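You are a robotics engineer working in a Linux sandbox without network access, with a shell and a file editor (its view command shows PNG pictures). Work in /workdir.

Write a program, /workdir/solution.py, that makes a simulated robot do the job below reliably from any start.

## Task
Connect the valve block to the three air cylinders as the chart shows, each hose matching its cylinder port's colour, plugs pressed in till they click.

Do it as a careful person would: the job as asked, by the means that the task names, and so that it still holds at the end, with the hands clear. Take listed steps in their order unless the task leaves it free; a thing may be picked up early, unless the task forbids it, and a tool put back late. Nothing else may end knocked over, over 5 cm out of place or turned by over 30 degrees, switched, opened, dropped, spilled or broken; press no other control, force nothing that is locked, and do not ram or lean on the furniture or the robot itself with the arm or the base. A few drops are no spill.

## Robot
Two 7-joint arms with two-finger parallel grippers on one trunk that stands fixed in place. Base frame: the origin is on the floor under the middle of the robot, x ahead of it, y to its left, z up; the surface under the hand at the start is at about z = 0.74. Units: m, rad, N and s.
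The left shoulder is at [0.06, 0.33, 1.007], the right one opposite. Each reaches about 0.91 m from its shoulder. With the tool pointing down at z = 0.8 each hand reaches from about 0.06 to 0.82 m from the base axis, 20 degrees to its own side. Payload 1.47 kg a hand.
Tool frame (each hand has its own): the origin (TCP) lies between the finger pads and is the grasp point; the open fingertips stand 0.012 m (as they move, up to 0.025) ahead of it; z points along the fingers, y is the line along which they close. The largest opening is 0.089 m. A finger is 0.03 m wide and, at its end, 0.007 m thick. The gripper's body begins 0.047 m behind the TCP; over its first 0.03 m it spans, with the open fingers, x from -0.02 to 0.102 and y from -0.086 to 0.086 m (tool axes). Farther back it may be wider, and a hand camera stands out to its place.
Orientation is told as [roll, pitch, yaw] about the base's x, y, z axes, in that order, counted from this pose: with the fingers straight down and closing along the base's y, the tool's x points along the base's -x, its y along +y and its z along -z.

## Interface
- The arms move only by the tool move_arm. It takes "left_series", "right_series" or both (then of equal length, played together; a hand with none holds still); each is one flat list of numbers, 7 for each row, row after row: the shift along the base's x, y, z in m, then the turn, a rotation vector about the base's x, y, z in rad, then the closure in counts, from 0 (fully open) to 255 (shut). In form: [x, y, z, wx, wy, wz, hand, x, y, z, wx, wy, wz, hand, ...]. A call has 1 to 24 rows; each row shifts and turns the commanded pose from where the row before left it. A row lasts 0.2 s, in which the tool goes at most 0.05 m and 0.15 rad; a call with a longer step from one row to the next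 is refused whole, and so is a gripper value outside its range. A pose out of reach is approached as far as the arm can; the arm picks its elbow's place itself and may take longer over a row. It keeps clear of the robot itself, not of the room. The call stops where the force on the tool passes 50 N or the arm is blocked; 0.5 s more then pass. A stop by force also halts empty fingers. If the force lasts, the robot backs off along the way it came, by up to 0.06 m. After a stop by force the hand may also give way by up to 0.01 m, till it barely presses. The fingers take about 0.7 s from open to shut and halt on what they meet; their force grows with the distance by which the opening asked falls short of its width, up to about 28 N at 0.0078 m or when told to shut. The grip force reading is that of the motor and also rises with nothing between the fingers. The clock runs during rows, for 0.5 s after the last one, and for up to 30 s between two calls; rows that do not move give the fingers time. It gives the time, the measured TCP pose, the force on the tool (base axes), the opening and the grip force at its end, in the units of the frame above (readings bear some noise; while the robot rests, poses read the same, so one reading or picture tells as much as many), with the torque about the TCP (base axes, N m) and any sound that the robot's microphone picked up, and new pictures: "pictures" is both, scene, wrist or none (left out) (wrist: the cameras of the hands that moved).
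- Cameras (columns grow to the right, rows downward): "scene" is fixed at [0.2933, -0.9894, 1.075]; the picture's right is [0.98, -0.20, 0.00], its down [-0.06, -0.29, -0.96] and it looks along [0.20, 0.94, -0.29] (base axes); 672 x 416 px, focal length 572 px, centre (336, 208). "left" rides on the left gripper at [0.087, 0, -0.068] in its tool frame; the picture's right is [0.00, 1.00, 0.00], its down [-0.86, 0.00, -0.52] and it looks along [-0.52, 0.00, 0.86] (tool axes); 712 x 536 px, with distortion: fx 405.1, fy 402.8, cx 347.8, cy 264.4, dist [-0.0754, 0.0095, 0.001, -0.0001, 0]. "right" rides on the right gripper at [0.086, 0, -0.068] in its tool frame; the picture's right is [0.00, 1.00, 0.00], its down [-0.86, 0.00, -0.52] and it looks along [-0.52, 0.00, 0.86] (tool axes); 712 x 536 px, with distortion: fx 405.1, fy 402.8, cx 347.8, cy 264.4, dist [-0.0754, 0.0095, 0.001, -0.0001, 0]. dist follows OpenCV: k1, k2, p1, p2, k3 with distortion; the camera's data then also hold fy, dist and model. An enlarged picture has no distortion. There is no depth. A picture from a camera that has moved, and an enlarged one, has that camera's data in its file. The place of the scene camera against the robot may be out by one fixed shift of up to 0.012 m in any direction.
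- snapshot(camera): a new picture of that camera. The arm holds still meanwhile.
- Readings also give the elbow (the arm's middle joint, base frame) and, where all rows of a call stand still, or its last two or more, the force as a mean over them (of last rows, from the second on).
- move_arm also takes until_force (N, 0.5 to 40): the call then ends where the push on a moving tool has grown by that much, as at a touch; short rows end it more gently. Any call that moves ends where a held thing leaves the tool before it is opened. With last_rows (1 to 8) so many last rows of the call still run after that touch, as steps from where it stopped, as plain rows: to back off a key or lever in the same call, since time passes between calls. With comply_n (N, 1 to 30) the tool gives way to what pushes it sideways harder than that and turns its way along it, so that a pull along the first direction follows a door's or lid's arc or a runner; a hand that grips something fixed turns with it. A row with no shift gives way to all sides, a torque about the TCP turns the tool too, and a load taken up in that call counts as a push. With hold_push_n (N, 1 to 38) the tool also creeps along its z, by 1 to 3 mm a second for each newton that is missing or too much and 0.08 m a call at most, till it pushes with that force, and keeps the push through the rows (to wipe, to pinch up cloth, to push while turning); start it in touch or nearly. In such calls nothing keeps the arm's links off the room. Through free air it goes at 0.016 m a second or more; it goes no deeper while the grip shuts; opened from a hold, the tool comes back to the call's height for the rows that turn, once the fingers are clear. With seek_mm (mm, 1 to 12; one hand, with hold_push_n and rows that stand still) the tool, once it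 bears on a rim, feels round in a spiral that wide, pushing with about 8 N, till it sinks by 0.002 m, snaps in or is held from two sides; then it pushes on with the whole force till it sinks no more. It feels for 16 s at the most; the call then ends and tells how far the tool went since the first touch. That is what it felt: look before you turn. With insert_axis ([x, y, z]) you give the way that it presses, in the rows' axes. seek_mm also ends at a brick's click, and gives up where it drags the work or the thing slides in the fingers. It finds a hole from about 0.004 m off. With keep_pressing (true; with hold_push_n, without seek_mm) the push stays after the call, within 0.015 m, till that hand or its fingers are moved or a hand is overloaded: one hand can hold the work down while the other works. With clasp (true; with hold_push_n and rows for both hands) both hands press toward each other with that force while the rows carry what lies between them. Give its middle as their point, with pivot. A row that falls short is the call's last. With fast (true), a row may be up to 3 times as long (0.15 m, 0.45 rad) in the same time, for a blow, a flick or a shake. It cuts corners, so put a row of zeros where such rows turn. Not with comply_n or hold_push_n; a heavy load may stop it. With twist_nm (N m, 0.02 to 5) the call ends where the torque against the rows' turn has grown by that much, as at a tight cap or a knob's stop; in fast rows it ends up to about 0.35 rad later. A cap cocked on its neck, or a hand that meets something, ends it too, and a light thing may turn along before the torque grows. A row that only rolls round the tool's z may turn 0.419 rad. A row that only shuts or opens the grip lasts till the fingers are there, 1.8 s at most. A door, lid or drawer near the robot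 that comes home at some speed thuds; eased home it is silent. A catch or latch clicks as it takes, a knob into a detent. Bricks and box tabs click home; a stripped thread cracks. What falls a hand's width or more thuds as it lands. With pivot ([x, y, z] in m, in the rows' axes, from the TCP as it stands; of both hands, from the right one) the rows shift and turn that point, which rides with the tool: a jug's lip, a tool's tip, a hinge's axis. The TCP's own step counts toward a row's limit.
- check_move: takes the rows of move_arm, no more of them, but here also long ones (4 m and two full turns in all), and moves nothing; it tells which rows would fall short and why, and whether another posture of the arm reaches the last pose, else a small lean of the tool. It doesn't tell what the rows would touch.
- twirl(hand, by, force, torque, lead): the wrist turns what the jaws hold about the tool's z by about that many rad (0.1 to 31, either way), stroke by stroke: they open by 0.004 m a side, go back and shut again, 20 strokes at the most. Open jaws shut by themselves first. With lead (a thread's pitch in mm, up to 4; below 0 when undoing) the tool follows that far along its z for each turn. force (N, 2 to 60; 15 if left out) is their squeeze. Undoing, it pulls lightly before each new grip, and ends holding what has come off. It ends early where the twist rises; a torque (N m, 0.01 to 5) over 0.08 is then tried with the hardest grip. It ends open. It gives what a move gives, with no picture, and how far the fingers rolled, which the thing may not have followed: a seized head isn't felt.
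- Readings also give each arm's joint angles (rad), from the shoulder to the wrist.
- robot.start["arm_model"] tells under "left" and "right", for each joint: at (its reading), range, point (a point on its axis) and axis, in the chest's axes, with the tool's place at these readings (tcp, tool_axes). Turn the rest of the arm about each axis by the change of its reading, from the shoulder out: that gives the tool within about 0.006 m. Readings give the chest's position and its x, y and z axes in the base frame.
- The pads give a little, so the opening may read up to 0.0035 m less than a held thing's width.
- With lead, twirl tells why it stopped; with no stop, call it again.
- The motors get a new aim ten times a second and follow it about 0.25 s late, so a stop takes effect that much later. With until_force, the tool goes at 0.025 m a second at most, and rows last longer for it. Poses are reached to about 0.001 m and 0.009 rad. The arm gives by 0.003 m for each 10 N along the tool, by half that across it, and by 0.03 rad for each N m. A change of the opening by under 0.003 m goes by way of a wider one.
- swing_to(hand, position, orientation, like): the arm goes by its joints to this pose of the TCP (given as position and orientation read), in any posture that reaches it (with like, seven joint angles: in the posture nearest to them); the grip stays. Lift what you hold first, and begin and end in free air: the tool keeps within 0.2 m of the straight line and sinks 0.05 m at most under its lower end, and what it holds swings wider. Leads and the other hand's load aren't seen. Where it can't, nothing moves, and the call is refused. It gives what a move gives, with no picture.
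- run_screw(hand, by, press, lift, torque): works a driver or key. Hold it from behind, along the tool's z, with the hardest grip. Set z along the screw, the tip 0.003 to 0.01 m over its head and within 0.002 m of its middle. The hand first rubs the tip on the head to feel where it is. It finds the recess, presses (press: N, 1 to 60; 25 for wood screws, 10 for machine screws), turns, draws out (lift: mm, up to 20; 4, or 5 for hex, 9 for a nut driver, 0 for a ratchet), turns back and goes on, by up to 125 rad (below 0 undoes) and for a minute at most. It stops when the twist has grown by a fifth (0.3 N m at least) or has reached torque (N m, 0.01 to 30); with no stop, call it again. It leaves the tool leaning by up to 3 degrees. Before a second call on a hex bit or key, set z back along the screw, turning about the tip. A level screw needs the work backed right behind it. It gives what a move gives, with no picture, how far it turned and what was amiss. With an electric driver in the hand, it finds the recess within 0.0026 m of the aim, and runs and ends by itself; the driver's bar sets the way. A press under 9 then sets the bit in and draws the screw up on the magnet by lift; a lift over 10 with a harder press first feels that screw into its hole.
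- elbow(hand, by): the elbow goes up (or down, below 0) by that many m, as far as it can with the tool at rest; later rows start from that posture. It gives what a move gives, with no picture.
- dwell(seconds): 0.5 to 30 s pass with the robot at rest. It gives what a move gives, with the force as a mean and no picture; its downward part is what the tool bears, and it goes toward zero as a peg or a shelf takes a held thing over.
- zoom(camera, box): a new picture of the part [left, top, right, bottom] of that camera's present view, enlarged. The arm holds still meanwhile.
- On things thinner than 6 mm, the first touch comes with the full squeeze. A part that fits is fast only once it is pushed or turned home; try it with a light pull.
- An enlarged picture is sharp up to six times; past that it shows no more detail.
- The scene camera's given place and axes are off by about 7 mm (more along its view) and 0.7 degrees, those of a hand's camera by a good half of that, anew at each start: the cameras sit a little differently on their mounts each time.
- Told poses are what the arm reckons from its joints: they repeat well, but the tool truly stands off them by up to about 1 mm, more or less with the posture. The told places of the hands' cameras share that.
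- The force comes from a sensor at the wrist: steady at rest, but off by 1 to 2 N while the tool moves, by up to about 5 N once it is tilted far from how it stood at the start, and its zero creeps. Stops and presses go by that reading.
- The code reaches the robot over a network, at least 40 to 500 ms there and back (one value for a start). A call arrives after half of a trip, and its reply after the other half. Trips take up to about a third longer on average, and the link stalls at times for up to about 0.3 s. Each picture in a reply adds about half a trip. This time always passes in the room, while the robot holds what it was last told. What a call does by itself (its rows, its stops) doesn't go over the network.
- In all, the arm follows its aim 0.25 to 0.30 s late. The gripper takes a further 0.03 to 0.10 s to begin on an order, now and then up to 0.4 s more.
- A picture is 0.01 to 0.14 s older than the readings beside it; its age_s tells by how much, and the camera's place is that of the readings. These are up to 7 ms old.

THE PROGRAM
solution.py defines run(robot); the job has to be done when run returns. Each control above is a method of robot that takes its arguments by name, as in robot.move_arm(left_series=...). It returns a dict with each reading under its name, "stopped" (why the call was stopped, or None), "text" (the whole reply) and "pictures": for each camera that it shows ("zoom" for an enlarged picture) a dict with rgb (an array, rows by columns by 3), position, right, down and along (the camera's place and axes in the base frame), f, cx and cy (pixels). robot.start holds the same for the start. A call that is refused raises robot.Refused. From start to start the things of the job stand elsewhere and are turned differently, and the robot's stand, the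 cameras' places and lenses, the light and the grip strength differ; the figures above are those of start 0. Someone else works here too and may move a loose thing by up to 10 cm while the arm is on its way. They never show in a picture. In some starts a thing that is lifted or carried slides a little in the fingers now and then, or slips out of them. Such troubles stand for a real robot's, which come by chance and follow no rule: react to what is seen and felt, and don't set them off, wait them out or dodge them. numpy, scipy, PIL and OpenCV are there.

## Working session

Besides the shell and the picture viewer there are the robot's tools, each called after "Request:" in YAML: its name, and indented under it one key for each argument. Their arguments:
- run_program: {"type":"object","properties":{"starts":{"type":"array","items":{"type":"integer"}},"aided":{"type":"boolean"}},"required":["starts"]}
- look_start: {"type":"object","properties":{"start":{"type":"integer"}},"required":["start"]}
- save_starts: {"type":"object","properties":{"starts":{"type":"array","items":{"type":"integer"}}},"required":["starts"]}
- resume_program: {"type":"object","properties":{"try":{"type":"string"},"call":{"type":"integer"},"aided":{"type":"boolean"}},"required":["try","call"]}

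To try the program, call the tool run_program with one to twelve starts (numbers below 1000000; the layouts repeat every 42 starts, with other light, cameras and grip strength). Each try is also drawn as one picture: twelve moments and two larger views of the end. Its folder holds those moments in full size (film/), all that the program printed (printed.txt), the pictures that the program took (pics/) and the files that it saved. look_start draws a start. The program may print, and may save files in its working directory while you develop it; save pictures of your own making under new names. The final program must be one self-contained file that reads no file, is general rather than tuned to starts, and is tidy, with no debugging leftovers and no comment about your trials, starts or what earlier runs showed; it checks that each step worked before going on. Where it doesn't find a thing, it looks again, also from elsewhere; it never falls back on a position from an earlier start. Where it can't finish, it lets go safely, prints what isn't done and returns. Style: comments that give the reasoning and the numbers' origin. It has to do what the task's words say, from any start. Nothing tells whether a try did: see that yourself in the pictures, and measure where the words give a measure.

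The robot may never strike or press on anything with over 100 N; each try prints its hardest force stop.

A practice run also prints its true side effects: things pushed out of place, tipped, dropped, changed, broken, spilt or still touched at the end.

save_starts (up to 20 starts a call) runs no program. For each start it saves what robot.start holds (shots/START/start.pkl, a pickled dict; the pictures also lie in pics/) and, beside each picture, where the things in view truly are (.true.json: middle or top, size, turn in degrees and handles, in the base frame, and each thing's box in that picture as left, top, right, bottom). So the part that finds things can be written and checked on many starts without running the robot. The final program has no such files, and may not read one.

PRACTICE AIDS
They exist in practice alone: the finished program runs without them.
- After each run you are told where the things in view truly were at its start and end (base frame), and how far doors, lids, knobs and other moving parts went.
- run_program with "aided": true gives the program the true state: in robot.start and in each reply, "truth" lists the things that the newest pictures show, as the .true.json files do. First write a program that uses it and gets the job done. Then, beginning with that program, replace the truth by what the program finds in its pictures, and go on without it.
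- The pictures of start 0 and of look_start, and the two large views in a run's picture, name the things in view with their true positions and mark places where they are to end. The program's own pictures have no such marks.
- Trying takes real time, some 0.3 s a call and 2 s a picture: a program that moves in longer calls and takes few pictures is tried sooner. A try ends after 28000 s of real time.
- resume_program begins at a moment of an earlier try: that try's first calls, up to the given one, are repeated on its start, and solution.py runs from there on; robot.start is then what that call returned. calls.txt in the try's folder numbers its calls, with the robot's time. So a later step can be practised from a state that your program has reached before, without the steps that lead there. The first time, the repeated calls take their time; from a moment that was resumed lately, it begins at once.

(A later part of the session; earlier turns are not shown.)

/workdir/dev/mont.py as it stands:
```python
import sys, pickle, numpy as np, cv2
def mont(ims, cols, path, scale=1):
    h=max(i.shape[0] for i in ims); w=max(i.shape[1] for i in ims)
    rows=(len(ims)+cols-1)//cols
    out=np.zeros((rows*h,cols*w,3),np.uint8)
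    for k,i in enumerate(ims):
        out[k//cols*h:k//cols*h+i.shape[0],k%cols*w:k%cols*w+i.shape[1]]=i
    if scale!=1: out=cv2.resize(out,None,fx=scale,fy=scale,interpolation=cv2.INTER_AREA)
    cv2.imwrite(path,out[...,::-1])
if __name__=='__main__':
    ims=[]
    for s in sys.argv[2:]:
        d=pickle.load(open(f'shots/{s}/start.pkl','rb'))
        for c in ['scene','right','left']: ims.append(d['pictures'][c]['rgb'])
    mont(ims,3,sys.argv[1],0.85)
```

```bash
cd /workdir; cat > dev/cam.py <<'E'
import numpy as np, cv2, json, pickle
def proj(p, P):
    P=np.asarray(P,float)
    d=P-np.asarray(p['position'])
    x=d@np.asarray(p['right']); y=d@np.asarray(p['down']); z=d@np.asarray(p['along'])
    z=np.maximum(z,1e-4)
    x=x/z;y=y/z
    if p.get('dist') is not None:
        k1,k2,p1,p2,k3=p['dist']; r2=np.minimum(x*x+y*y,4)
        s=1+k1*r2+k2*r2**2+k3*r2**3
        x,y=x*s+2*p1*x*y+p2*(r2+2*x*x), y*s+p1*(r2+2*y*y)+2*p2*x*y
    return np.stack([p['cx']+p['f']*x,p['cy']+p.get('fy',p['f'])*y],-1)
def ortho(p,x0,x1,y0,y1,z,res):
    xs=np.arange(x1,x0,-res); ys=np.arange(y1,y0,-res)
    X,Y=np.meshgrid(xs,ys,indexing='ij')
    uv=proj(p,np.stack([X,Y,np.full_like(X,z)],-1)).astype(np.float32)
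    return cv2.remap(p['rgb'],uv[...,0],uv[...,1],cv2.INTER_LINEAR)
def truth(s):
    T={}
    for c in ['scene','left','right']:
        for t in json.load(open(f'shots/{s}/pics/000_{c}.true.json'))['things']:
            T[(t['name'],tuple(t['centre']))]=t
    return list(T.values())
E
cat > dev/top.py <<'E'
import sys; sys.path.insert(0,'dev')
from cam import *; from mont import mont
ims=[]
for s in sys.argv[2:]:
    d=pickle.load(open(f'shots/{s}/start.pkl','rb'))
    a=ortho(d['pictures']['left'],0.25,0.95,0.0,0.65,0.745,0.0022)
    b=ortho(d['pictures']['right'],0.25,0.95,-0.65,0.0,0.745,0.0022)
    im=np.hstack([a,b]).copy(); cv2.putText(im,s,(5,20),0,0.7,(255,255,0),2)
    ims.append(im)
mont(ims,3,sys.argv[1])
E
python3 dev/top.py view/a.png $(seq 8 25); python3 dev/top.py view/b.png $(seq 26 43)
python3 - <<'E'
import sys; sys.path.insert(0,'/workdir/dev')
import os; os.chdir('/workdir')
from cam import *
names=set()
for s in range(40):
    T=truth(s)
    for t in T: names.add(t['name'])
    pl=[t for t in T if 'plug' in t['name']]
    print(s,len(pl),' '.join('%s(%.2f,%.2f,%.3f|%d,%d)'%(t['name'][0],*t['centre'],t['yaw'],t['tilt']) for t in sorted(pl,key=lambda t:t['centre'][1]))[:0], 'x %.2f-%.2f'%(min(t['centre'][0] for t in pl),max(t['centre'][0] for t in pl)),'y %.2f..%.2f'%(min(t['centre'][1] for t in pl),max(t['centre'][1] for t in pl)),'z',sorted(set(t['centre'][2] for t in pl)),'yaw',sorted(set(int(t['yaw']) for t in pl)),'tilt',set(t['tilt'] for t in pl))
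print(names)
E
```

```text
0 10  x 0.38-0.58 y -0.34..0.41 z [0.747] yaw [-121, -112, -104, -93, -89] tilt {90}
1 10  x 0.48-0.67 y -0.16..0.52 z [0.747] yaw [-84, -66, -63, -58, -50] tilt {89, 90}
2 10  x 0.48-0.73 y -0.39..0.30 z [0.747] yaw [-121, -99, -89, -83, -67] tilt {90}
3 10  x 0.49-0.64 y -0.33..0.34 z [0.747] yaw [-108, -106, -102, -93, -92, -81, -67] tilt {89, 90}
4 10  x 0.44-0.62 y -0.20..0.53 z [0.747] yaw [-112, -109, -107, -66, -60, -53] tilt {90}
5 10  x 0.44-0.62 y -0.30..0.48 z [0.747] yaw [-118, -108, -100, -96, -92, -90, -73] tilt {89, 90}
6 10  x 0.39-0.61 y -0.25..0.53 z [0.747] yaw [-125, -118, -105, -97, -72] tilt {90}
7 10  x 0.48-0.66 y -0.28..0.49 z [0.747, 0.748] yaw [-106, -87, -84, -73, -65] tilt {90, 79}
8 10  x 0.51-0.70 y -0.29..0.49 z [0.747] yaw [-123, -122, -112, -110, -103, -91, -83, -52] tilt {88, 90, 87}
9 10  x 0.50-0.70 y -0.28..0.45 z [0.747] yaw [-124, -101, -82, -81, -71, -67] tilt {90}
10 10  x 0.46-0.57 y -0.25..0.47 z [0.747] yaw [-107, -97, -96, -81, -70] tilt {90}
11 10  x 0.43-0.64 y -0.43..0.31 z [0.747] yaw [-113, -108, -104, -86, -81, -78] tilt {90}
12 10  x 0.50-0.61 y -0.48..0.26 z [0.747] yaw [-115, -113, -112, -109, -94, -89] tilt {90}
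13 10  x 0.49-0.72 y -0.14..0.49 z [0.747] yaw [-107, -106, -104, -103, -102, -93, -81] tilt {90, 84}
14 10  x 0.42-0.60 y -0.32..0.33 z [0.747] yaw [-115, -110, -61, -55] tilt {90}
15 10  x 0.49-0.69 y -0.25..0.43 z [0.747] yaw [-119, -117, -83, -82, -79, -75] tilt {89, 90}
16 10  x 0.42-0.60 y -0.24..0.43 z [0.747] yaw [-120, -118, -117, -113, -99, -97, -85, -79, -74] tilt {88, 89, 90}
17 10  x 0.34-0.51 y -0.22..0.31 z [0.747, 0.748] yaw [-126, -118, -103, -93, -70, -69] tilt {90, 91}
18 10  x 0.46-0.62 y -0.31..0.43 z [0.747] yaw [-113, -111, -104, -77, -75] tilt {90}
19 10  x 0.38-0.52 y -0.28..0.48 z [0.747] yaw [-116, -115, -114, -98, -97, -96, -75] tilt {90}
20 10  x 0.44-0.57 y -0.42..0.29 z [0.747] yaw [-110, -106, -85, -80, -78, -76, -73] tilt {90}
21 10  x 0.52-0.68 y -0.42..0.33 z [0.747] yaw [-101, -90, -87, -86, -76] tilt {90}
22 10  x 0.43-0.65 y -0.22..0.53 z [0.747] yaw [-101, -99, -88, -85, -70] tilt {90}
23 10  x 0.41-0.60 y -0.29..0.47 z [0.747, 0.749] yaw [-126, -123, -121, -88, -87, -67] tilt {89, 90, 83}
24 10  x 0.27-0.46 y -0.40..0.30 z [0.729, 0.747] yaw [-110, -106, -105, -95, -91, -73, -42] tilt {89, 90, 61}
25 10  x 0.46-0.60 y -0.42..0.31 z [0.747] yaw [-98, -97, -96, -93, -78] tilt {90}
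26 10  x 0.48-0.66 y -0.28..0.48 z [0.747] yaw [-85, -75, -72, -64] tilt {90}
27 10  x 0.34-0.50 y -0.42..0.38 z [0.747] yaw [-115, -114, -101, -87, -76, -69] tilt {90}
28 10  x 0.41-0.58 y -0.26..0.49 z [0.747] yaw [-122, -103, -90, -69, -68] tilt {90}
29 10  x 0.40-0.59 y -0.27..0.47 z [0.747] yaw [-119, -107, -106, -76, -66] tilt {90}
30 10  x 0.39-0.56 y -0.25..0.43 z [0.747] yaw [-102, -101, -91, -90, -89, -70, -69, -60] tilt {90}
31 10  x 0.40-0.60 y -0.44..0.28 z [0.747] yaw [-123, -119, -118, -111, -101, -75, -73] tilt {88, 90}
32 10  x 0.44-0.62 y -0.37..0.41 z [0.747] yaw [-115, -105, -104, -77, -51] tilt {90}
33 10  x 0.34-0.47 y -0.24..0.42 z [0.747] yaw [-124, -119, -117, -110, -75, 43, 81] tilt {90}
34 10  x 0.47-0.63 y -0.41..0.33 z [0.747] yaw [-111, -110, -108, -92, -91, -87, -83, -79] tilt {90}
35 10  x 0.40-0.59 y -0.24..0.40 z [0.747] yaw [-115, -105, -103, -102, -94, -85] tilt {89, 90}
36 10  x 0.44-0.52 y -0.45..0.36 z [0.747] yaw [-119, -105, -66, -61, -52] tilt {90}
37 10  x 0.48-0.64 y -0.39..0.36 z [0.747] yaw [-116, -115, -106, -76, -68, -65, -56] tilt {90}
38 10  x 0.34-0.56 y -0.33..0.37 z [0.747] yaw [-129, -118, -117, -115, -99, -88] tilt {90}
39 10  x 0.35-0.53 y -0.32..0.47 z [0.747] yaw [-121, -117, -112, -84, -78, -58, -56] tilt {90}
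{'red hose plug', 'blue air hose', 'blue hose plug', 'red air hose'}
```

View /workdir/view/a.png

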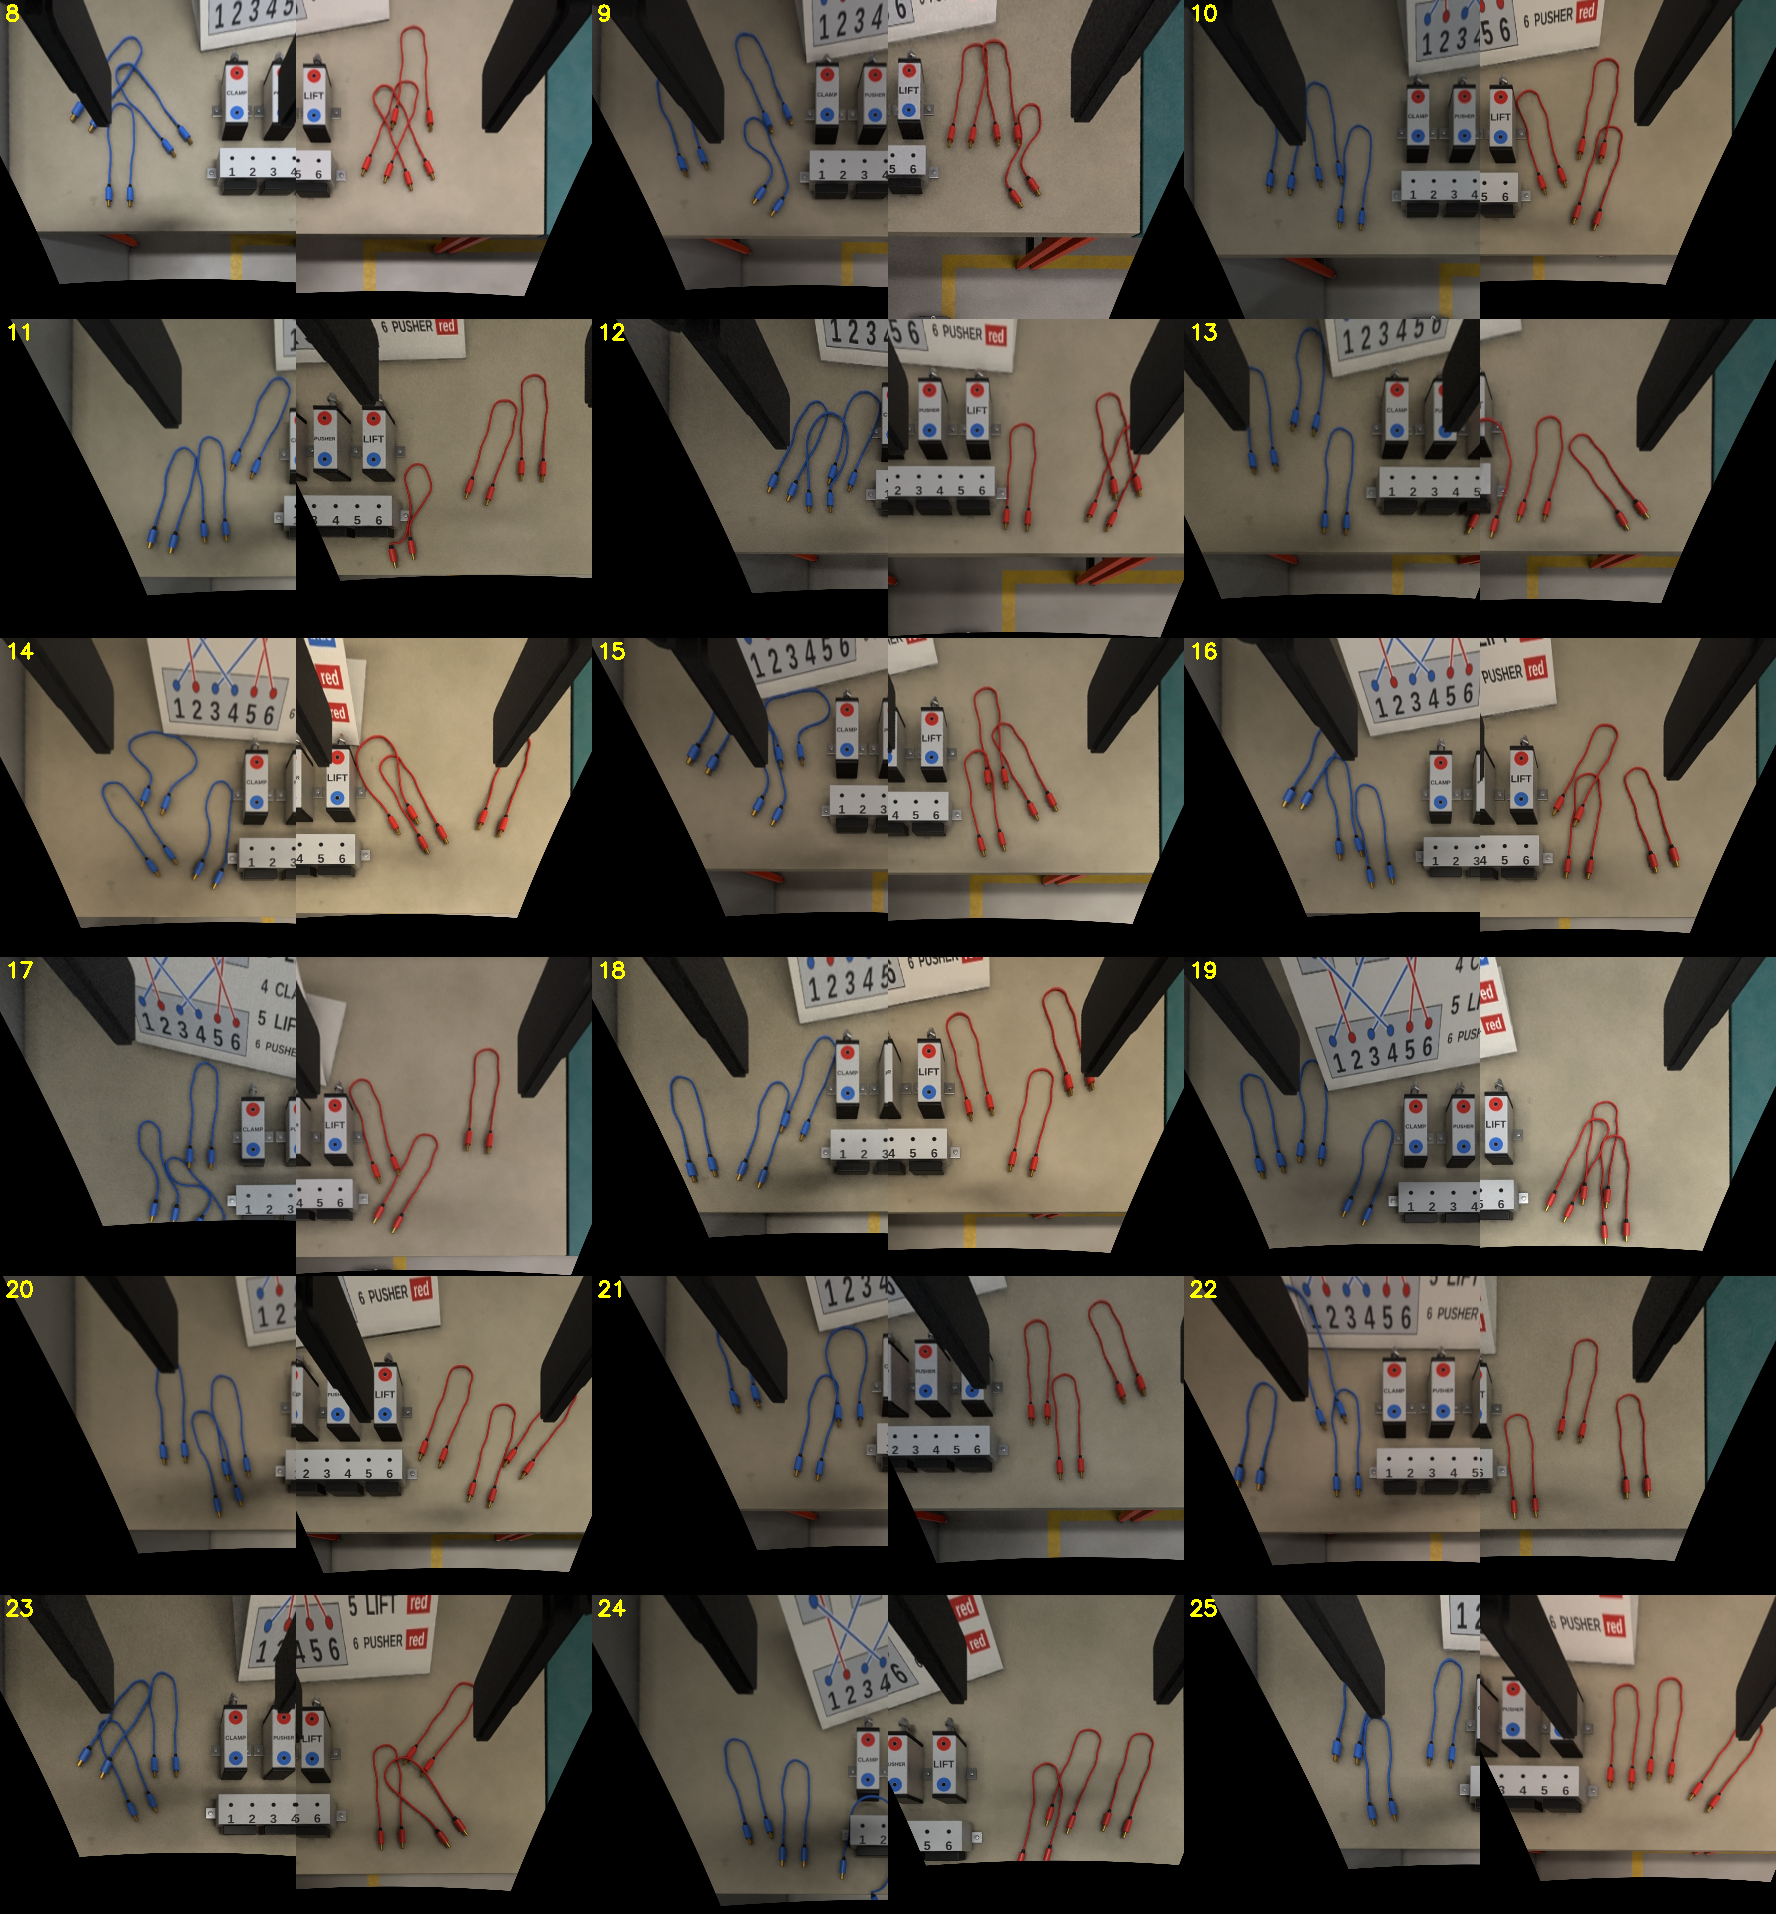

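View /workdir/view/b.png

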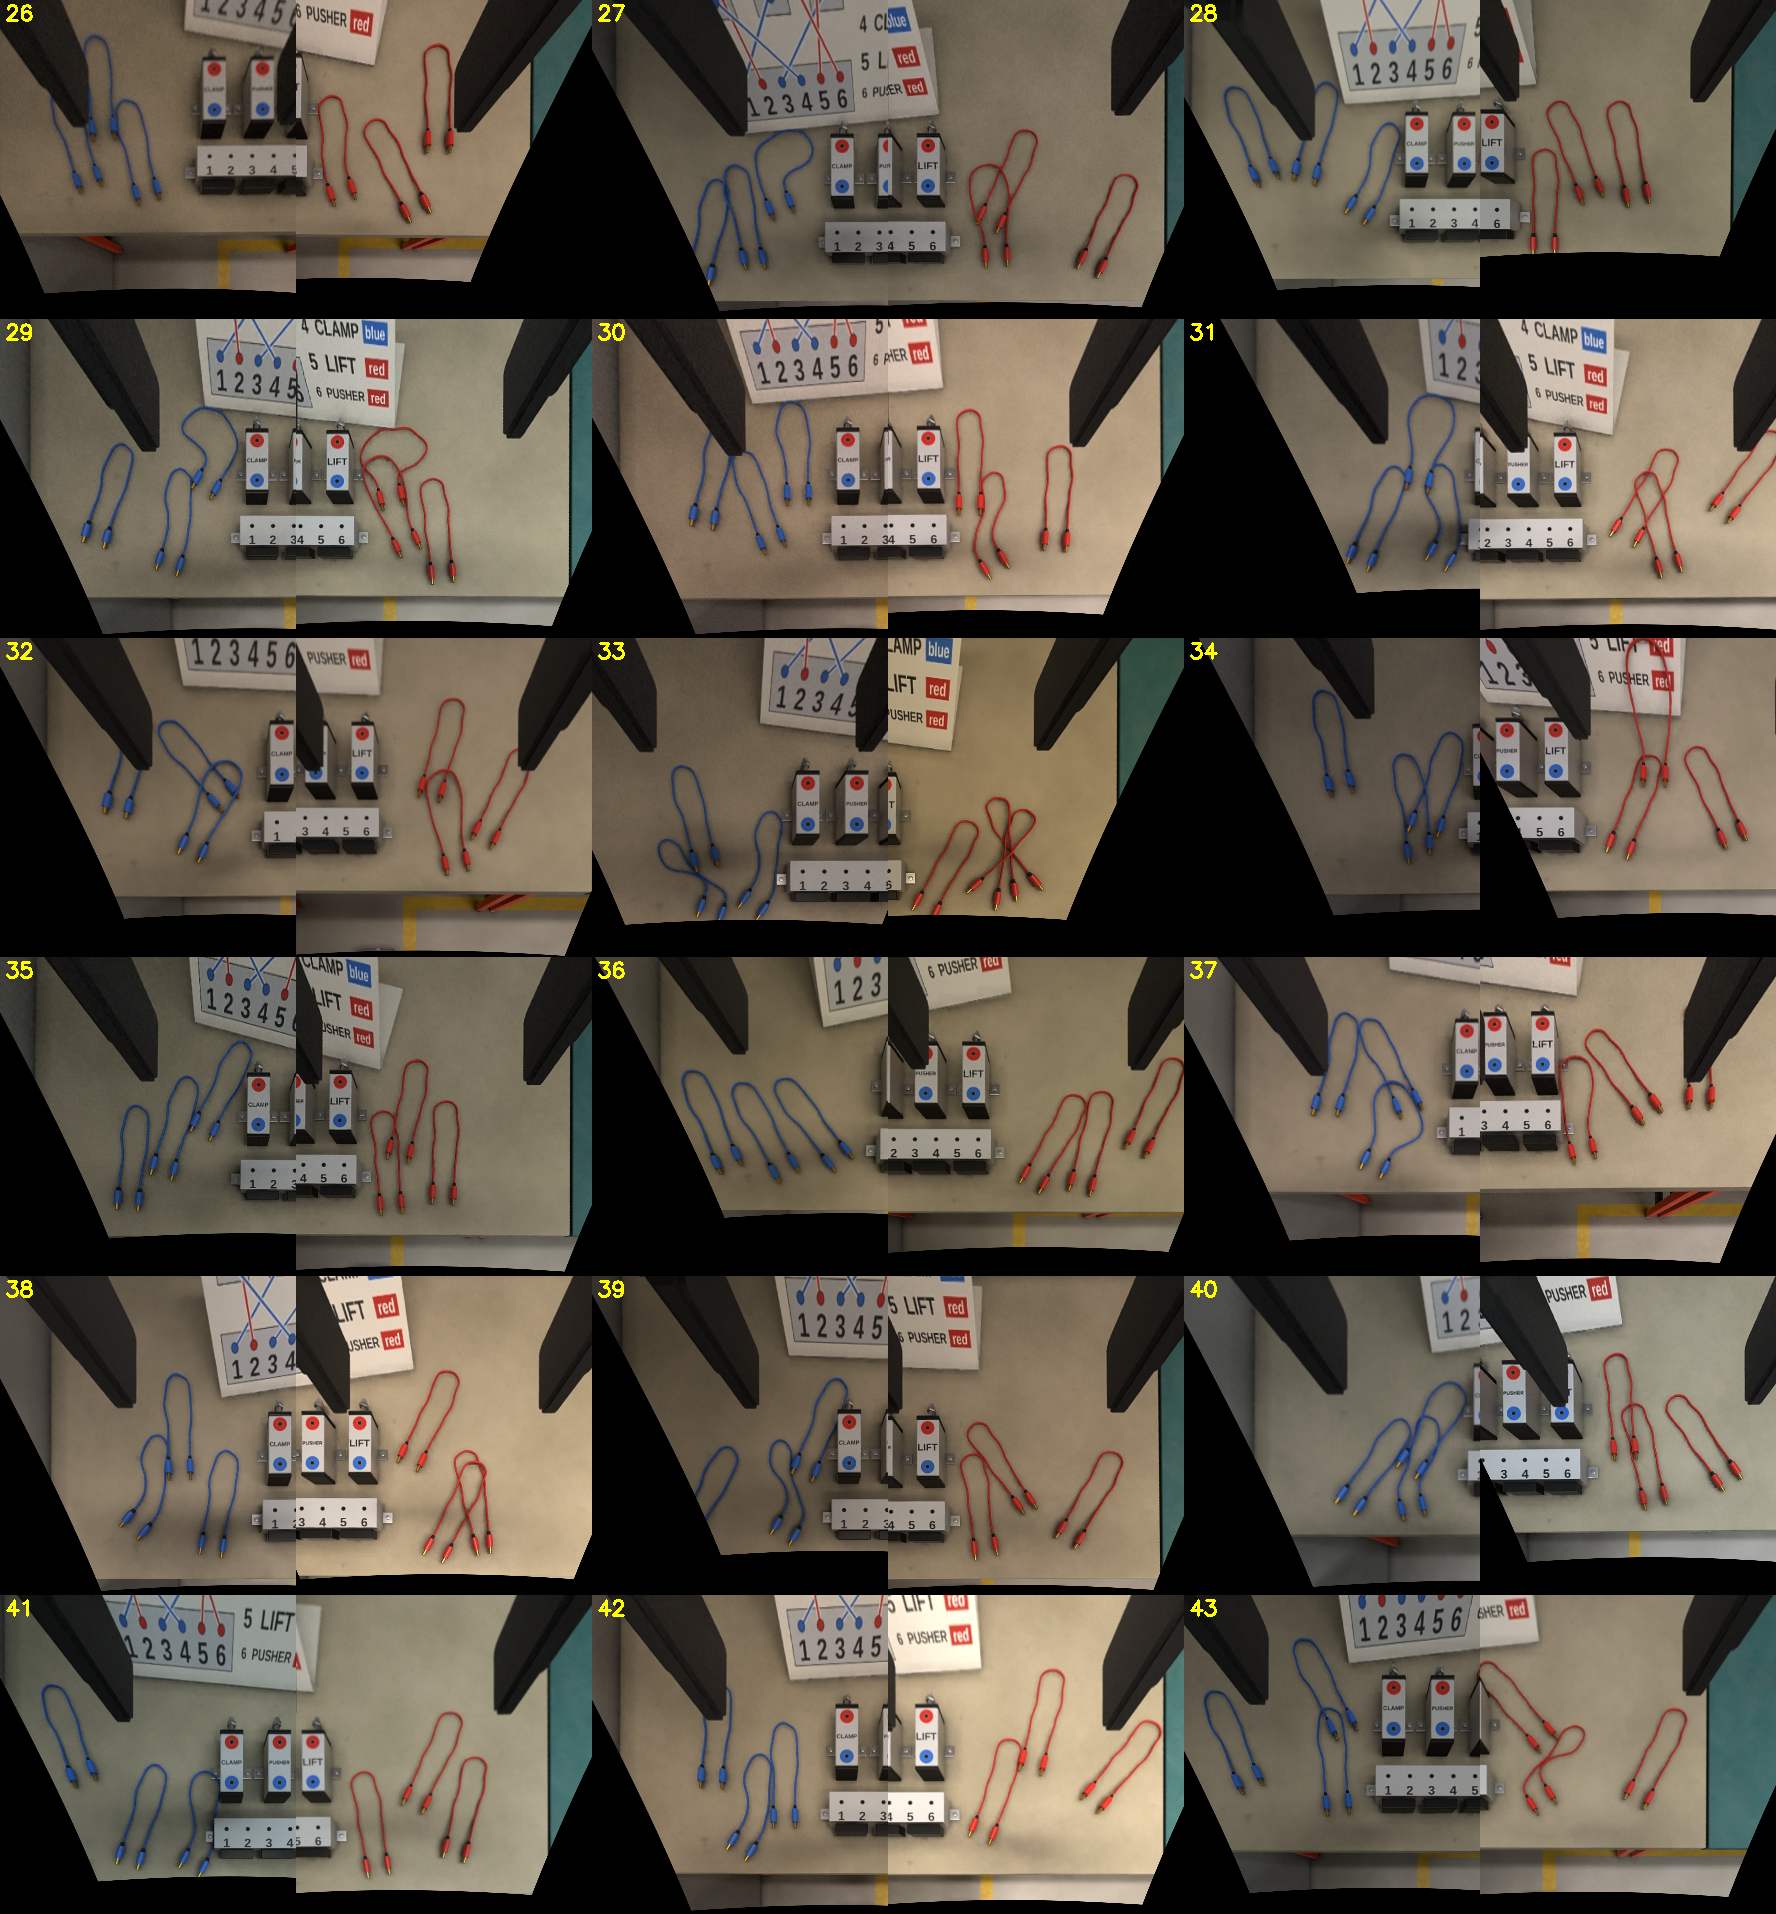

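```bash
cd /workdir; cat > dev/lib0.py <<'E'
import time, pickle
import numpy as np, cv2
from scipy.spatial.transform import Rotation as Rot
R0=np.diag([-1.,1.,-1.])
def rot(axis,deg):
    return Rot.from_rotvec(np.asarray(axis,float)*np.radians(deg)).as_matrix()
X,Y,Z=np.eye(3)
def unit(v):
    v=np.asarray(v,float); return v/np.linalg.norm(v)
class Bot:
    def __init__(s,robot):
        s.r=robot; s.last=robot.start
        s.grip={h:(0 if robot.start[h+'_gripper_width']>0.085 else 255) for h in('left','right')}
    def pose(s,h):
        return np.array(s.last[h+'_position']), Rot.from_euler('xyz',s.last[h+'_orientation']).as_matrix()@R0
    def note(s,r):
        if 'left_position' in r: s.last=r
        return r
    def rows(s,h,p,R,step=0.04,turn=0.13,n=None,grip=None):
        p0,Ra=s.pose(h)
        R=Ra if R is None else R
        p=p0 if p is None else np.asarray(p,float)
        w=Rot.from_matrix(R@Ra.T).as_rotvec(); d=p-p0
        n=n or max(1,int(np.ceil(max(np.linalg.norm(d)/step,np.linalg.norm(w)/turn))))
        if grip is not None: s.grip[h]=grip
        return [list(d/n)+list(w/n)+[s.grip[h]] for _ in range(n)]
    def go(s,h,p=None,R=None,step=0.04,turn=0.13,grip=None,n=None,**kw):
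        rows=s.rows(h,p,R,step,turn,n,grip)
        for i in range(0,len(rows),24):
            r=s.note(s.r.move_arm(**{h+'_series':[float(v) for row in rows[i:i+24] for v in row]},**kw))
            if r['stopped']: break
        return r
    def hand(s,h,g,n=1):
        s.grip[h]=g
        return s.note(s.r.move_arm(**{h+'_series':[0,0,0,0,0,0,g]*n}))
    def swing(s,h,p,R,like=None):
        kw={} if like is None else {'like':[float(v) for v in like]}
        return s.note(s.r.swing_to(hand=h,position=[float(v) for v in p],orientation=[float(v) for v in Rot.from_matrix(R@R0.T).as_euler('xyz')],**kw))
    def snap(s,c):
        return s.note(s.r.snapshot(camera=c))['pictures'][c]
    def zoom(s,c,box):
        return s.note(s.r.zoom(camera=c,box=[int(v) for v in box]))['pictures']['zoom']
    def show(s,h,tag=''):
        r=s.last
        print(tag,'t',r['t'],h,r[h+'_position'],r[h+'_orientation'],'F',r[h+'_contact_force'],'w',r[h+'_gripper_width'],r[h+'_gripper_force'],'q',r[h+'_joint angles'],'stop',r['stopped'],'sound',r.get('sound'))
CAM=np.array([0.087,0,-0.068]); CAMR=np.array([[0,1,0],[-0.857,0,-0.515],[-0.515,0,0.857]]).T
def look_pose(target,dist,along,right):
    a=unit(along); r=unit(np.asarray(right,float)-np.dot(right,a)*a); d=np.cross(a,r)
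    C=np.array([r,d,a]).T
    R=C@np.linalg.inv(CAMR); U,_,V=np.linalg.svd(R); R=U@V
    return np.asarray(target)-a*dist-R@CAM,R
def proj(p, P):
    P=np.asarray(P,float)
    d=P-np.asarray(p['position'])
    x=d@np.asarray(p['right']); y=d@np.asarray(p['down']); z=d@np.asarray(p['along'])
    z=np.maximum(z,1e-4)
    x=x/z;y=y/z
    if p.get('dist') is not None:
        k1,k2,p1,p2,k3=p['dist']; r2=np.minimum(x*x+y*y,4)
        s=1+k1*r2+k2*r2**2+k3*r2**3
        x,y=x*s+2*p1*x*y+p2*(r2+2*x*x), y*s+p1*(r2+2*y*y)+2*p2*x*y
    return np.stack([p['cx']+p['f']*x,p['cy']+p.get('fy',p['f'])*y],-1)
E
cat > dev/e1.py <<'E'
def run(robot):
    b=Bot(robot); t0=time.time()
    print(robot.start.keys()); print([m for m in dir(robot) if not m.startswith('_')])
    # plug close up
    p,R=look_pose([0.457,0.225,0.747],0.17,[0.0,0,-1],Y)
    r=b.go('left',p,R); print(r['text']); print(r.keys()); print(time.time()-t0)
    pic=b.snap('left'); print(b.last['text']); print(time.time()-t0)
    u,v=proj(pic,[0.457,0.225,0.747])
    z=b.zoom('left',[u-89,v-67,u+89,v+67]); print({k:(v if k!='rgb' else v.shape) for k,v in z.items()}); print(time.time()-t0)
    p,R=look_pose([0.53,0.02,0.78],0.24,[0.0,0,-1],Y)
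    b.go('left',p,R); b.show('left'); pic=b.snap('left')
    u,v=proj(pic,[0.52,0.07,0.78]); b.zoom('left',[u-119,v-89,u+119,v+89])
    p,R=look_pose([0.53,0.02,0.78],0.24,[0.6,0,-0.8],Y)
    b.go('left',p,R); b.show('left'); pic=b.snap('left')
    # look at the right gripper from the side
    b.go('right',[0.42,-0.15,0.95],R0); b.show('right')
    b.go('left',[0.4,0.25,1.0],R0)
    p,R=look_pose([0.40,-0.15,1.03],0.38,[0,-1,-0.0],-X)
    try:
        r=b.swing('left',p,R); print(r['text'])
    except robot.Refused as e: print('refused',e)
    b.show('left'); b.snap('left')
    b.hand('right',215); b.show('right'); b.snap('right')
    b.go('right',None,rot(Z,90)@R0); b.show('right'); b.snap('left')
    b.hand('right',0); b.snap('left')
    for g in (100,150,180,200,220,240,255):
        b.hand('right',g); b.show('right',g)
    print(time.time()-t0)
E
cat dev/lib0.py dev/e1.py > solution.py
```

```text
(no output)
```

Request:
run_program:
  starts: [0]
  aided: true

```text
start 0: the program ran to its end; ended at 37 s after 25 calls; force stops 0; side effects: none; picture: runs/005_start0/film.png
truly, at the start (base frame, m): blue air hose middle [0.583, 0.226, 0.743]; blue hose plug middle [0.457, 0.248, 0.747], turned -89.0 degrees; blue hose plug middle [0.457, 0.201, 0.747], turned -89.0 degrees; red air hose middle [0.549, -0.248, 0.743]; red hose plug middle [0.439, -0.185, 0.747], turned -112.0 degrees; red hose plug middle [0.421, -0.229, 0.747], turned -112.0 degrees; blue air hose middle [0.514, 0.286, 0.743]; blue hose plug middle [0.407, 0.339, 0.747], turned -121.0 degrees; blue hose plug middle [0.383, 0.299, 0.747], turned -121.0 degrees; blue air hose middle [0.67, 0.376, 0.743]; blue hose plug middle [0.545, 0.407, 0.747], turned -93.0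 degrees; blue hose plug middle [0.543, 0.36, 0.747], turned -93.0 degrees; red air hose middle [0.7, -0.346, 0.743]; red hose plug middle [0.584, -0.293, 0.747], turned -104.0 degrees; red hose plug middle [0.572, -0.338, 0.747], turned -104.0 degrees; red air hose middle [0.599, -0.531, 0.743]
truly, at the end (base frame, m): blue air hose middle [0.583, 0.226, 0.743]; blue hose plug middle [0.457, 0.248, 0.747], turned -89.0 degrees; blue hose plug middle [0.457, 0.201, 0.747], turned -89.0 degrees; red air hose middle [0.549, -0.248, 0.743]; red hose plug middle [0.439, -0.185, 0.747], turned -112.0 degrees; red hose plug middle [0.421, -0.229, 0.747], turned -112.0 degrees; blue air hose middle [0.514, 0.286, 0.743]; blue hose plug middle [0.407, 0.339, 0.747], turned -121.0 degrees; blue hose plug middle [0.383, 0.299, 0.747], turned -121.0 degrees; blue air hose middle [0.67, 0.376, 0.743]; blue hose plug middle [0.545, 0.407, 0.747], turned -93.0 degrees; blue hose plug middle [0.543, 0.36, 0.747], turned -93.0 degrees; red air hose middle [0.7, -0.346, 0.743]; red hose plug middle [0.584, -0.293, 0.747], turned -104.0 degrees; red hose plug middle [0.572, -0.338, 0.747], turned -104.0 degrees; red air hose middle [0.599, -0.531, 0.743]
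0.9183]), 'right': array([ 0.0023,  1.    , -0.0028]), 'down': array([ 1.    , -0.0023,  0.0023]), 'along': array([ 0.0023, -0.0028, -1.    ]), 'f': 1610.4, 'cx': 359.2, 'cy': 279.3, 'age_s': 0.104, 'rgb': (539, 712, 3)}
4.770880460739136
 t 6.8 left [0.5647, 0.0323, 0.9109] [-0.002, 0.541, -0.005] F [-0.1, 0.3, 0.4] w 0.0888 0.0 q [0.422, 1.141, 0.024, 0.435, 0.223, 2.053, -2.653] stop None sound None
 t 11.2 left [0.4798, 0.0203, 0.9126] [0.002, -0.103, 0.009] F [-0.1, -0.2, -0.5] w 0.0888 0.2 q [0.648, 0.171, 0.012, 2.016, -0.087, 0.876, -2.423] stop None sound None
 t 14.1 right [0.4197, -0.1499, 0.9498] [-0.003, 0.003, 0.0] F [0.2, -0.3, 0.2] w 0.0888 0.1 q [1.833, -0.646, -1.18, 2.267, -0.63, 1.232, -2.162] stop None sound None
refused it found no way there; nothing moved
 t 16.5 left [0.4002, 0.2502, 0.9998] [-0.004, 0.0, -0.005] F [0.1, -0.1, -0.2] w 0.0888 0.1 q [0.485, -0.442, -0.22, 2.361, -0.096, 1.213, -2.827] stop None sound None
 t 19.4 right [0.4196, -0.1497, 0.95] [0.0, 0.0, 0.002] F [-0.2, -0.2, 0.1] w 0.0137 0.1 q [1.829, -0.648, -1.176, 2.269, -0.634, 1.229, -2.162] stop None sound None
 t 23.7 right [0.419, -0.1496, 0.9494] [0.007, -0.007, 1.447] F [-0.1, 0.2, 0.2] w 0.0137 0.1 q [2.702, -2.023, -0.698, 2.155, -1.534, 2.517, -3.063] stop None sound None
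100 t 28.1 right [0.419, -0.1499, 0.9496] [0.005, -0.003, 1.445] F [0.0, 0.2, -0.2] w 0.0543 0.0 q [2.7, -2.021, -0.7, 2.155, -1.532, 2.519, -3.063] stop None sound None
150 t 29.4 right [0.419, -0.1499, 0.9496] [0.005, -0.003, 1.445] F [-0.1, 0.1, 0.0] w 0.0364 0.0 q [2.7, -2.021, -0.7, 2.155, -1.532, 2.519, -3.063] stop None sound None
180 t 30.8 right [0.419, -0.1499, 0.9496] [0.005, -0.003, 1.445] F [0.0, 0.0, 0.0] w 0.0264 0.0 q [2.7, -2.021, -0.7, 2.155, -1.532, 2.519, -3.063] stop None sound None
200 t 32.2 right [0.419, -0.1499, 0.9496] [0.005, -0.003, 1.445] F [-0.2, 0.3, 0.1] w 0.0196 0.1 q [2.7, -2.021, -0.7, 2.155, -1.532, 2.519, -3.063] stop None sound None
220 t 33.6 right [0.419, -0.1499, 0.9496] [0.005, -0.003, 1.445] F [-0.2, -0.1, 0.2] w 0.0123 0.0 q [2.7, -2.021, -0.7, 2.155, -1.532, 2.519, -3.063] stop None sound None
240 t 35.0 right [0.419, -0.1499, 0.9496] [0.005, -0.003, 1.445] F [0.0, 0.0, 0.2] w 0.0048 0.0 q [2.7, -2.021, -0.7, 2.155, -1.532, 2.519, -3.063] stop None sound None
255 t 36.4 right [0.419, -0.1499, 0.9496] [0.005, -0.003, 1.445] F [-0.1, 0.1, 0.0] w 0.0 22.5 q [2.7, -2.021, -0.7, 2.155, -1.532, 2.519, -3.063] stop None sound None
34.10011601448059
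```

```bash
cd /workdir; ls runs/005_start0 runs/005_start0/pics; head -c 3500 runs/005_start0/printed.txt; cat runs/005_start0/calls.txt | cut -c1-150 | head -12; cat > dev/m.py <<'E'
import sys; sys.path.insert(0,'/workdir/dev')
from mont import mont
import cv2
a=sys.argv[1:]
cols=int(a[0]); sc=float(a[1])
mont([cv2.imread(f)[...,::-1] for f in a[2:]],cols,'/workdir/view/a.png',sc)
E
python3 dev/m.py 3 0.9 $(ls runs/005_start0/pics/*.png | grep -v 000_)
```

```text
runs/005_start0:
calls.txt
film
film.png
pics
printed.txt
solution.py

runs/005_start0/pics:
000_left.json
000_left.png
000_right.json
000_right.png
000_scene.json
000_scene.png
002_left.json
002_left.png
003_zoom.json
003_zoom.png
006_left.json
006_left.png
007_zoom.json
007_zoom.png
009_left.json
009_left.png
014_left.json
014_left.png
017_right.json
017_right.png
019_left.json
019_left.png
022_left.json
022_left.png
dict_keys(['stopped', 'text', 't', 'left_position', 'left_orientation', 'left_contact_force', 'left_ft_torque', 'left_gripper_width', 'left_gripper_force', 'left_joint angles', 'left_elbow', 'right_position', 'right_orientation', 'right_contact_force', 'right_ft_torque', 'right_gripper_width', 'right_gripper_force', 'right_joint angles', 'right_elbow', 'chest position', 'chest axes', 'truth', 'pictures', 'arm_model'])
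['Refused', 'start']
t: 3.0
left_position: [0.4963, 0.2247, 0.8145]
left_orientation: [-0.003, 0.541, -0.003]
left_contact_force: [-0.4, 0.3, 0.4]
left_ft_torque: [-0.04, -0.08, 0.02]
left_gripper_width: 0.0888
left_gripper_force: 0.0
left_joint angles: [0.328, 0.555, -0.168, 1.731, 0.175, 1.403, -3.061]
left_elbow: [0.2509, 0.2738, 1.229]
right_position: [0.4035, -0.2841, 1.0981]
right_orientation: [0.0, 0.0, 0.002]
right_contact_force: [-0.2, 0.0, 0.0]
right_ft_torque: [0.01, -0.03, -0.01]
right_gripper_width: 0.0888
right_gripper_force: 0.0
right_joint angles: [1.515, -0.88, -0.827, 2.037, -0.614, 1.751, -2.361]
right_elbow: [0.087, -0.5349, 1.2211]
left joints allow a turn about the tool's z of: [0.0, -6.283]
chest position: [-0.0001, 0.0, 1.0071]
chest axes: [[1.0, 0.0, 0.0], [0.0, 1.0, 0.0], [0.0, 0.0, 1.0]]
dict_keys(['stopped', 'text', 't', 'left_position', 'left_orientation', 'left_contact_force', 'left_ft_torque', 'left_gripper_width', 'left_gripper_force', 'left_joint angles', 'left_elbow', 'right_position', 'right_orientation', 'right_contact_force', 'right_ft_torque', 'right_gripper_width', 'right_gripper_force', 'right_joint angles', 'right_elbow', "left joints allow a turn about the tool's z of", 'chest position', 'chest axes', 'truth', 'pictures'])
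1.725351095199585
t: 3.0
left_position: [0.4963, 0.2247, 0.8145]
left_orientation: [-0.003, 0.541, -0.003]
left_contact_force: [-0.4, 0.3, 0.4]
left_ft_torque: [-0.04, -0.08, 0.02]
left_gripper_width: 0.0888
left_gripper_force: 0.0
left_joint angles: [0.328, 0.555, -0.168, 1.731, 0.175, 1.403, -3.061]
left_elbow: [0.2509, 0.2738, 1.229]
right_position: [0.4035, -0.2841, 1.0981]
right_orientation: [0.0, 0.0, 0.002]
right_contact_force: [-0.2, 0.0, 0.0]
right_ft_torque: [0.01, -0.03, -0.01]
right_gripper_width: 0.0888
right_gripper_force: 0.0
right_joint angles: [1.515, -0.88, -0.827, 2.037, -0.614, 1.751, -2.361]
right_elbow: [0.087, -0.5349, 1.2211]
left joints allow a turn about the tool's z of: [0.0, -6.283]
chest position: [-0.0001, 0.0, 1.0071]
chest axes: [[1.0, 0.0, 0.0], [0.0, 1.0, 0.0], [0.0, 0.0, 1.0]]
3.3658595085144043
{'position': array([0.4573, 0.2255, 0.9183]), 'right': array([ 0.0023,  1.    , -0.0028]), 'down': array([ 1.    , -0.0023,  0.0023]), 'along': array([ 0.0023, -0.0028, -1.    ]), 'f': 1610.4, 'cx': 359.2, 'cy': 279.3, 'age_s': 0.104, 'rgb': (539, 712, 3)}
4.770880460739136
 t 6.8 left [0.5647, 0.0323, 0.9109] [-0.002, 0.541, -0.005] F [-0.1, 0.3, 0.4] w 0.0888 0.0 q [0.422, 1.141, 0.024, 0.435, 0.223, 2.053, -2.653] stop None sound None
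 t 11.2 left [0.4798, 0.0203, 0.9126] [0.002, -0.103, 0.009] F [-0.1, -0.2, -0.5] w 0.0888 0.2 q [0.648, 0.171, 0.012, 2.016, -0.087, 0.876, -2.423] stop None sound None
 t 14.1 right [0.4197, -0.1499, 0.9498] [-0.003, 0.003, 0.0] F [0.2, -0.3, 0.2] w 0.0888 0.1 q [1.833, -0.646, -1.18, 2.267, -0.63, 1.232, -2.162] stop None sound None
refused it found no way there; nothing moved
 t 16.5 left [0.4002, 0.2502, 0.9998] [-0.004, 0.0, -0.005] F [0.1, -0.1, -0.2] w 0.0888 0.1 q [0.485, -0.442, -0.22, 2.361, -1 3.0 s move_arm
2 3.5 s snapshot
3 4.1 s zoom
4 6.8 s move_arm
5 7.2 s snapshot
6 8.0 s zoom
7 11.2 s move_arm
8 11.7 s snapshot
9 14.1 s move_arm
10 16.5 s move_arm
11 17.4 s snapshot
12 19.4 s move_arm
```

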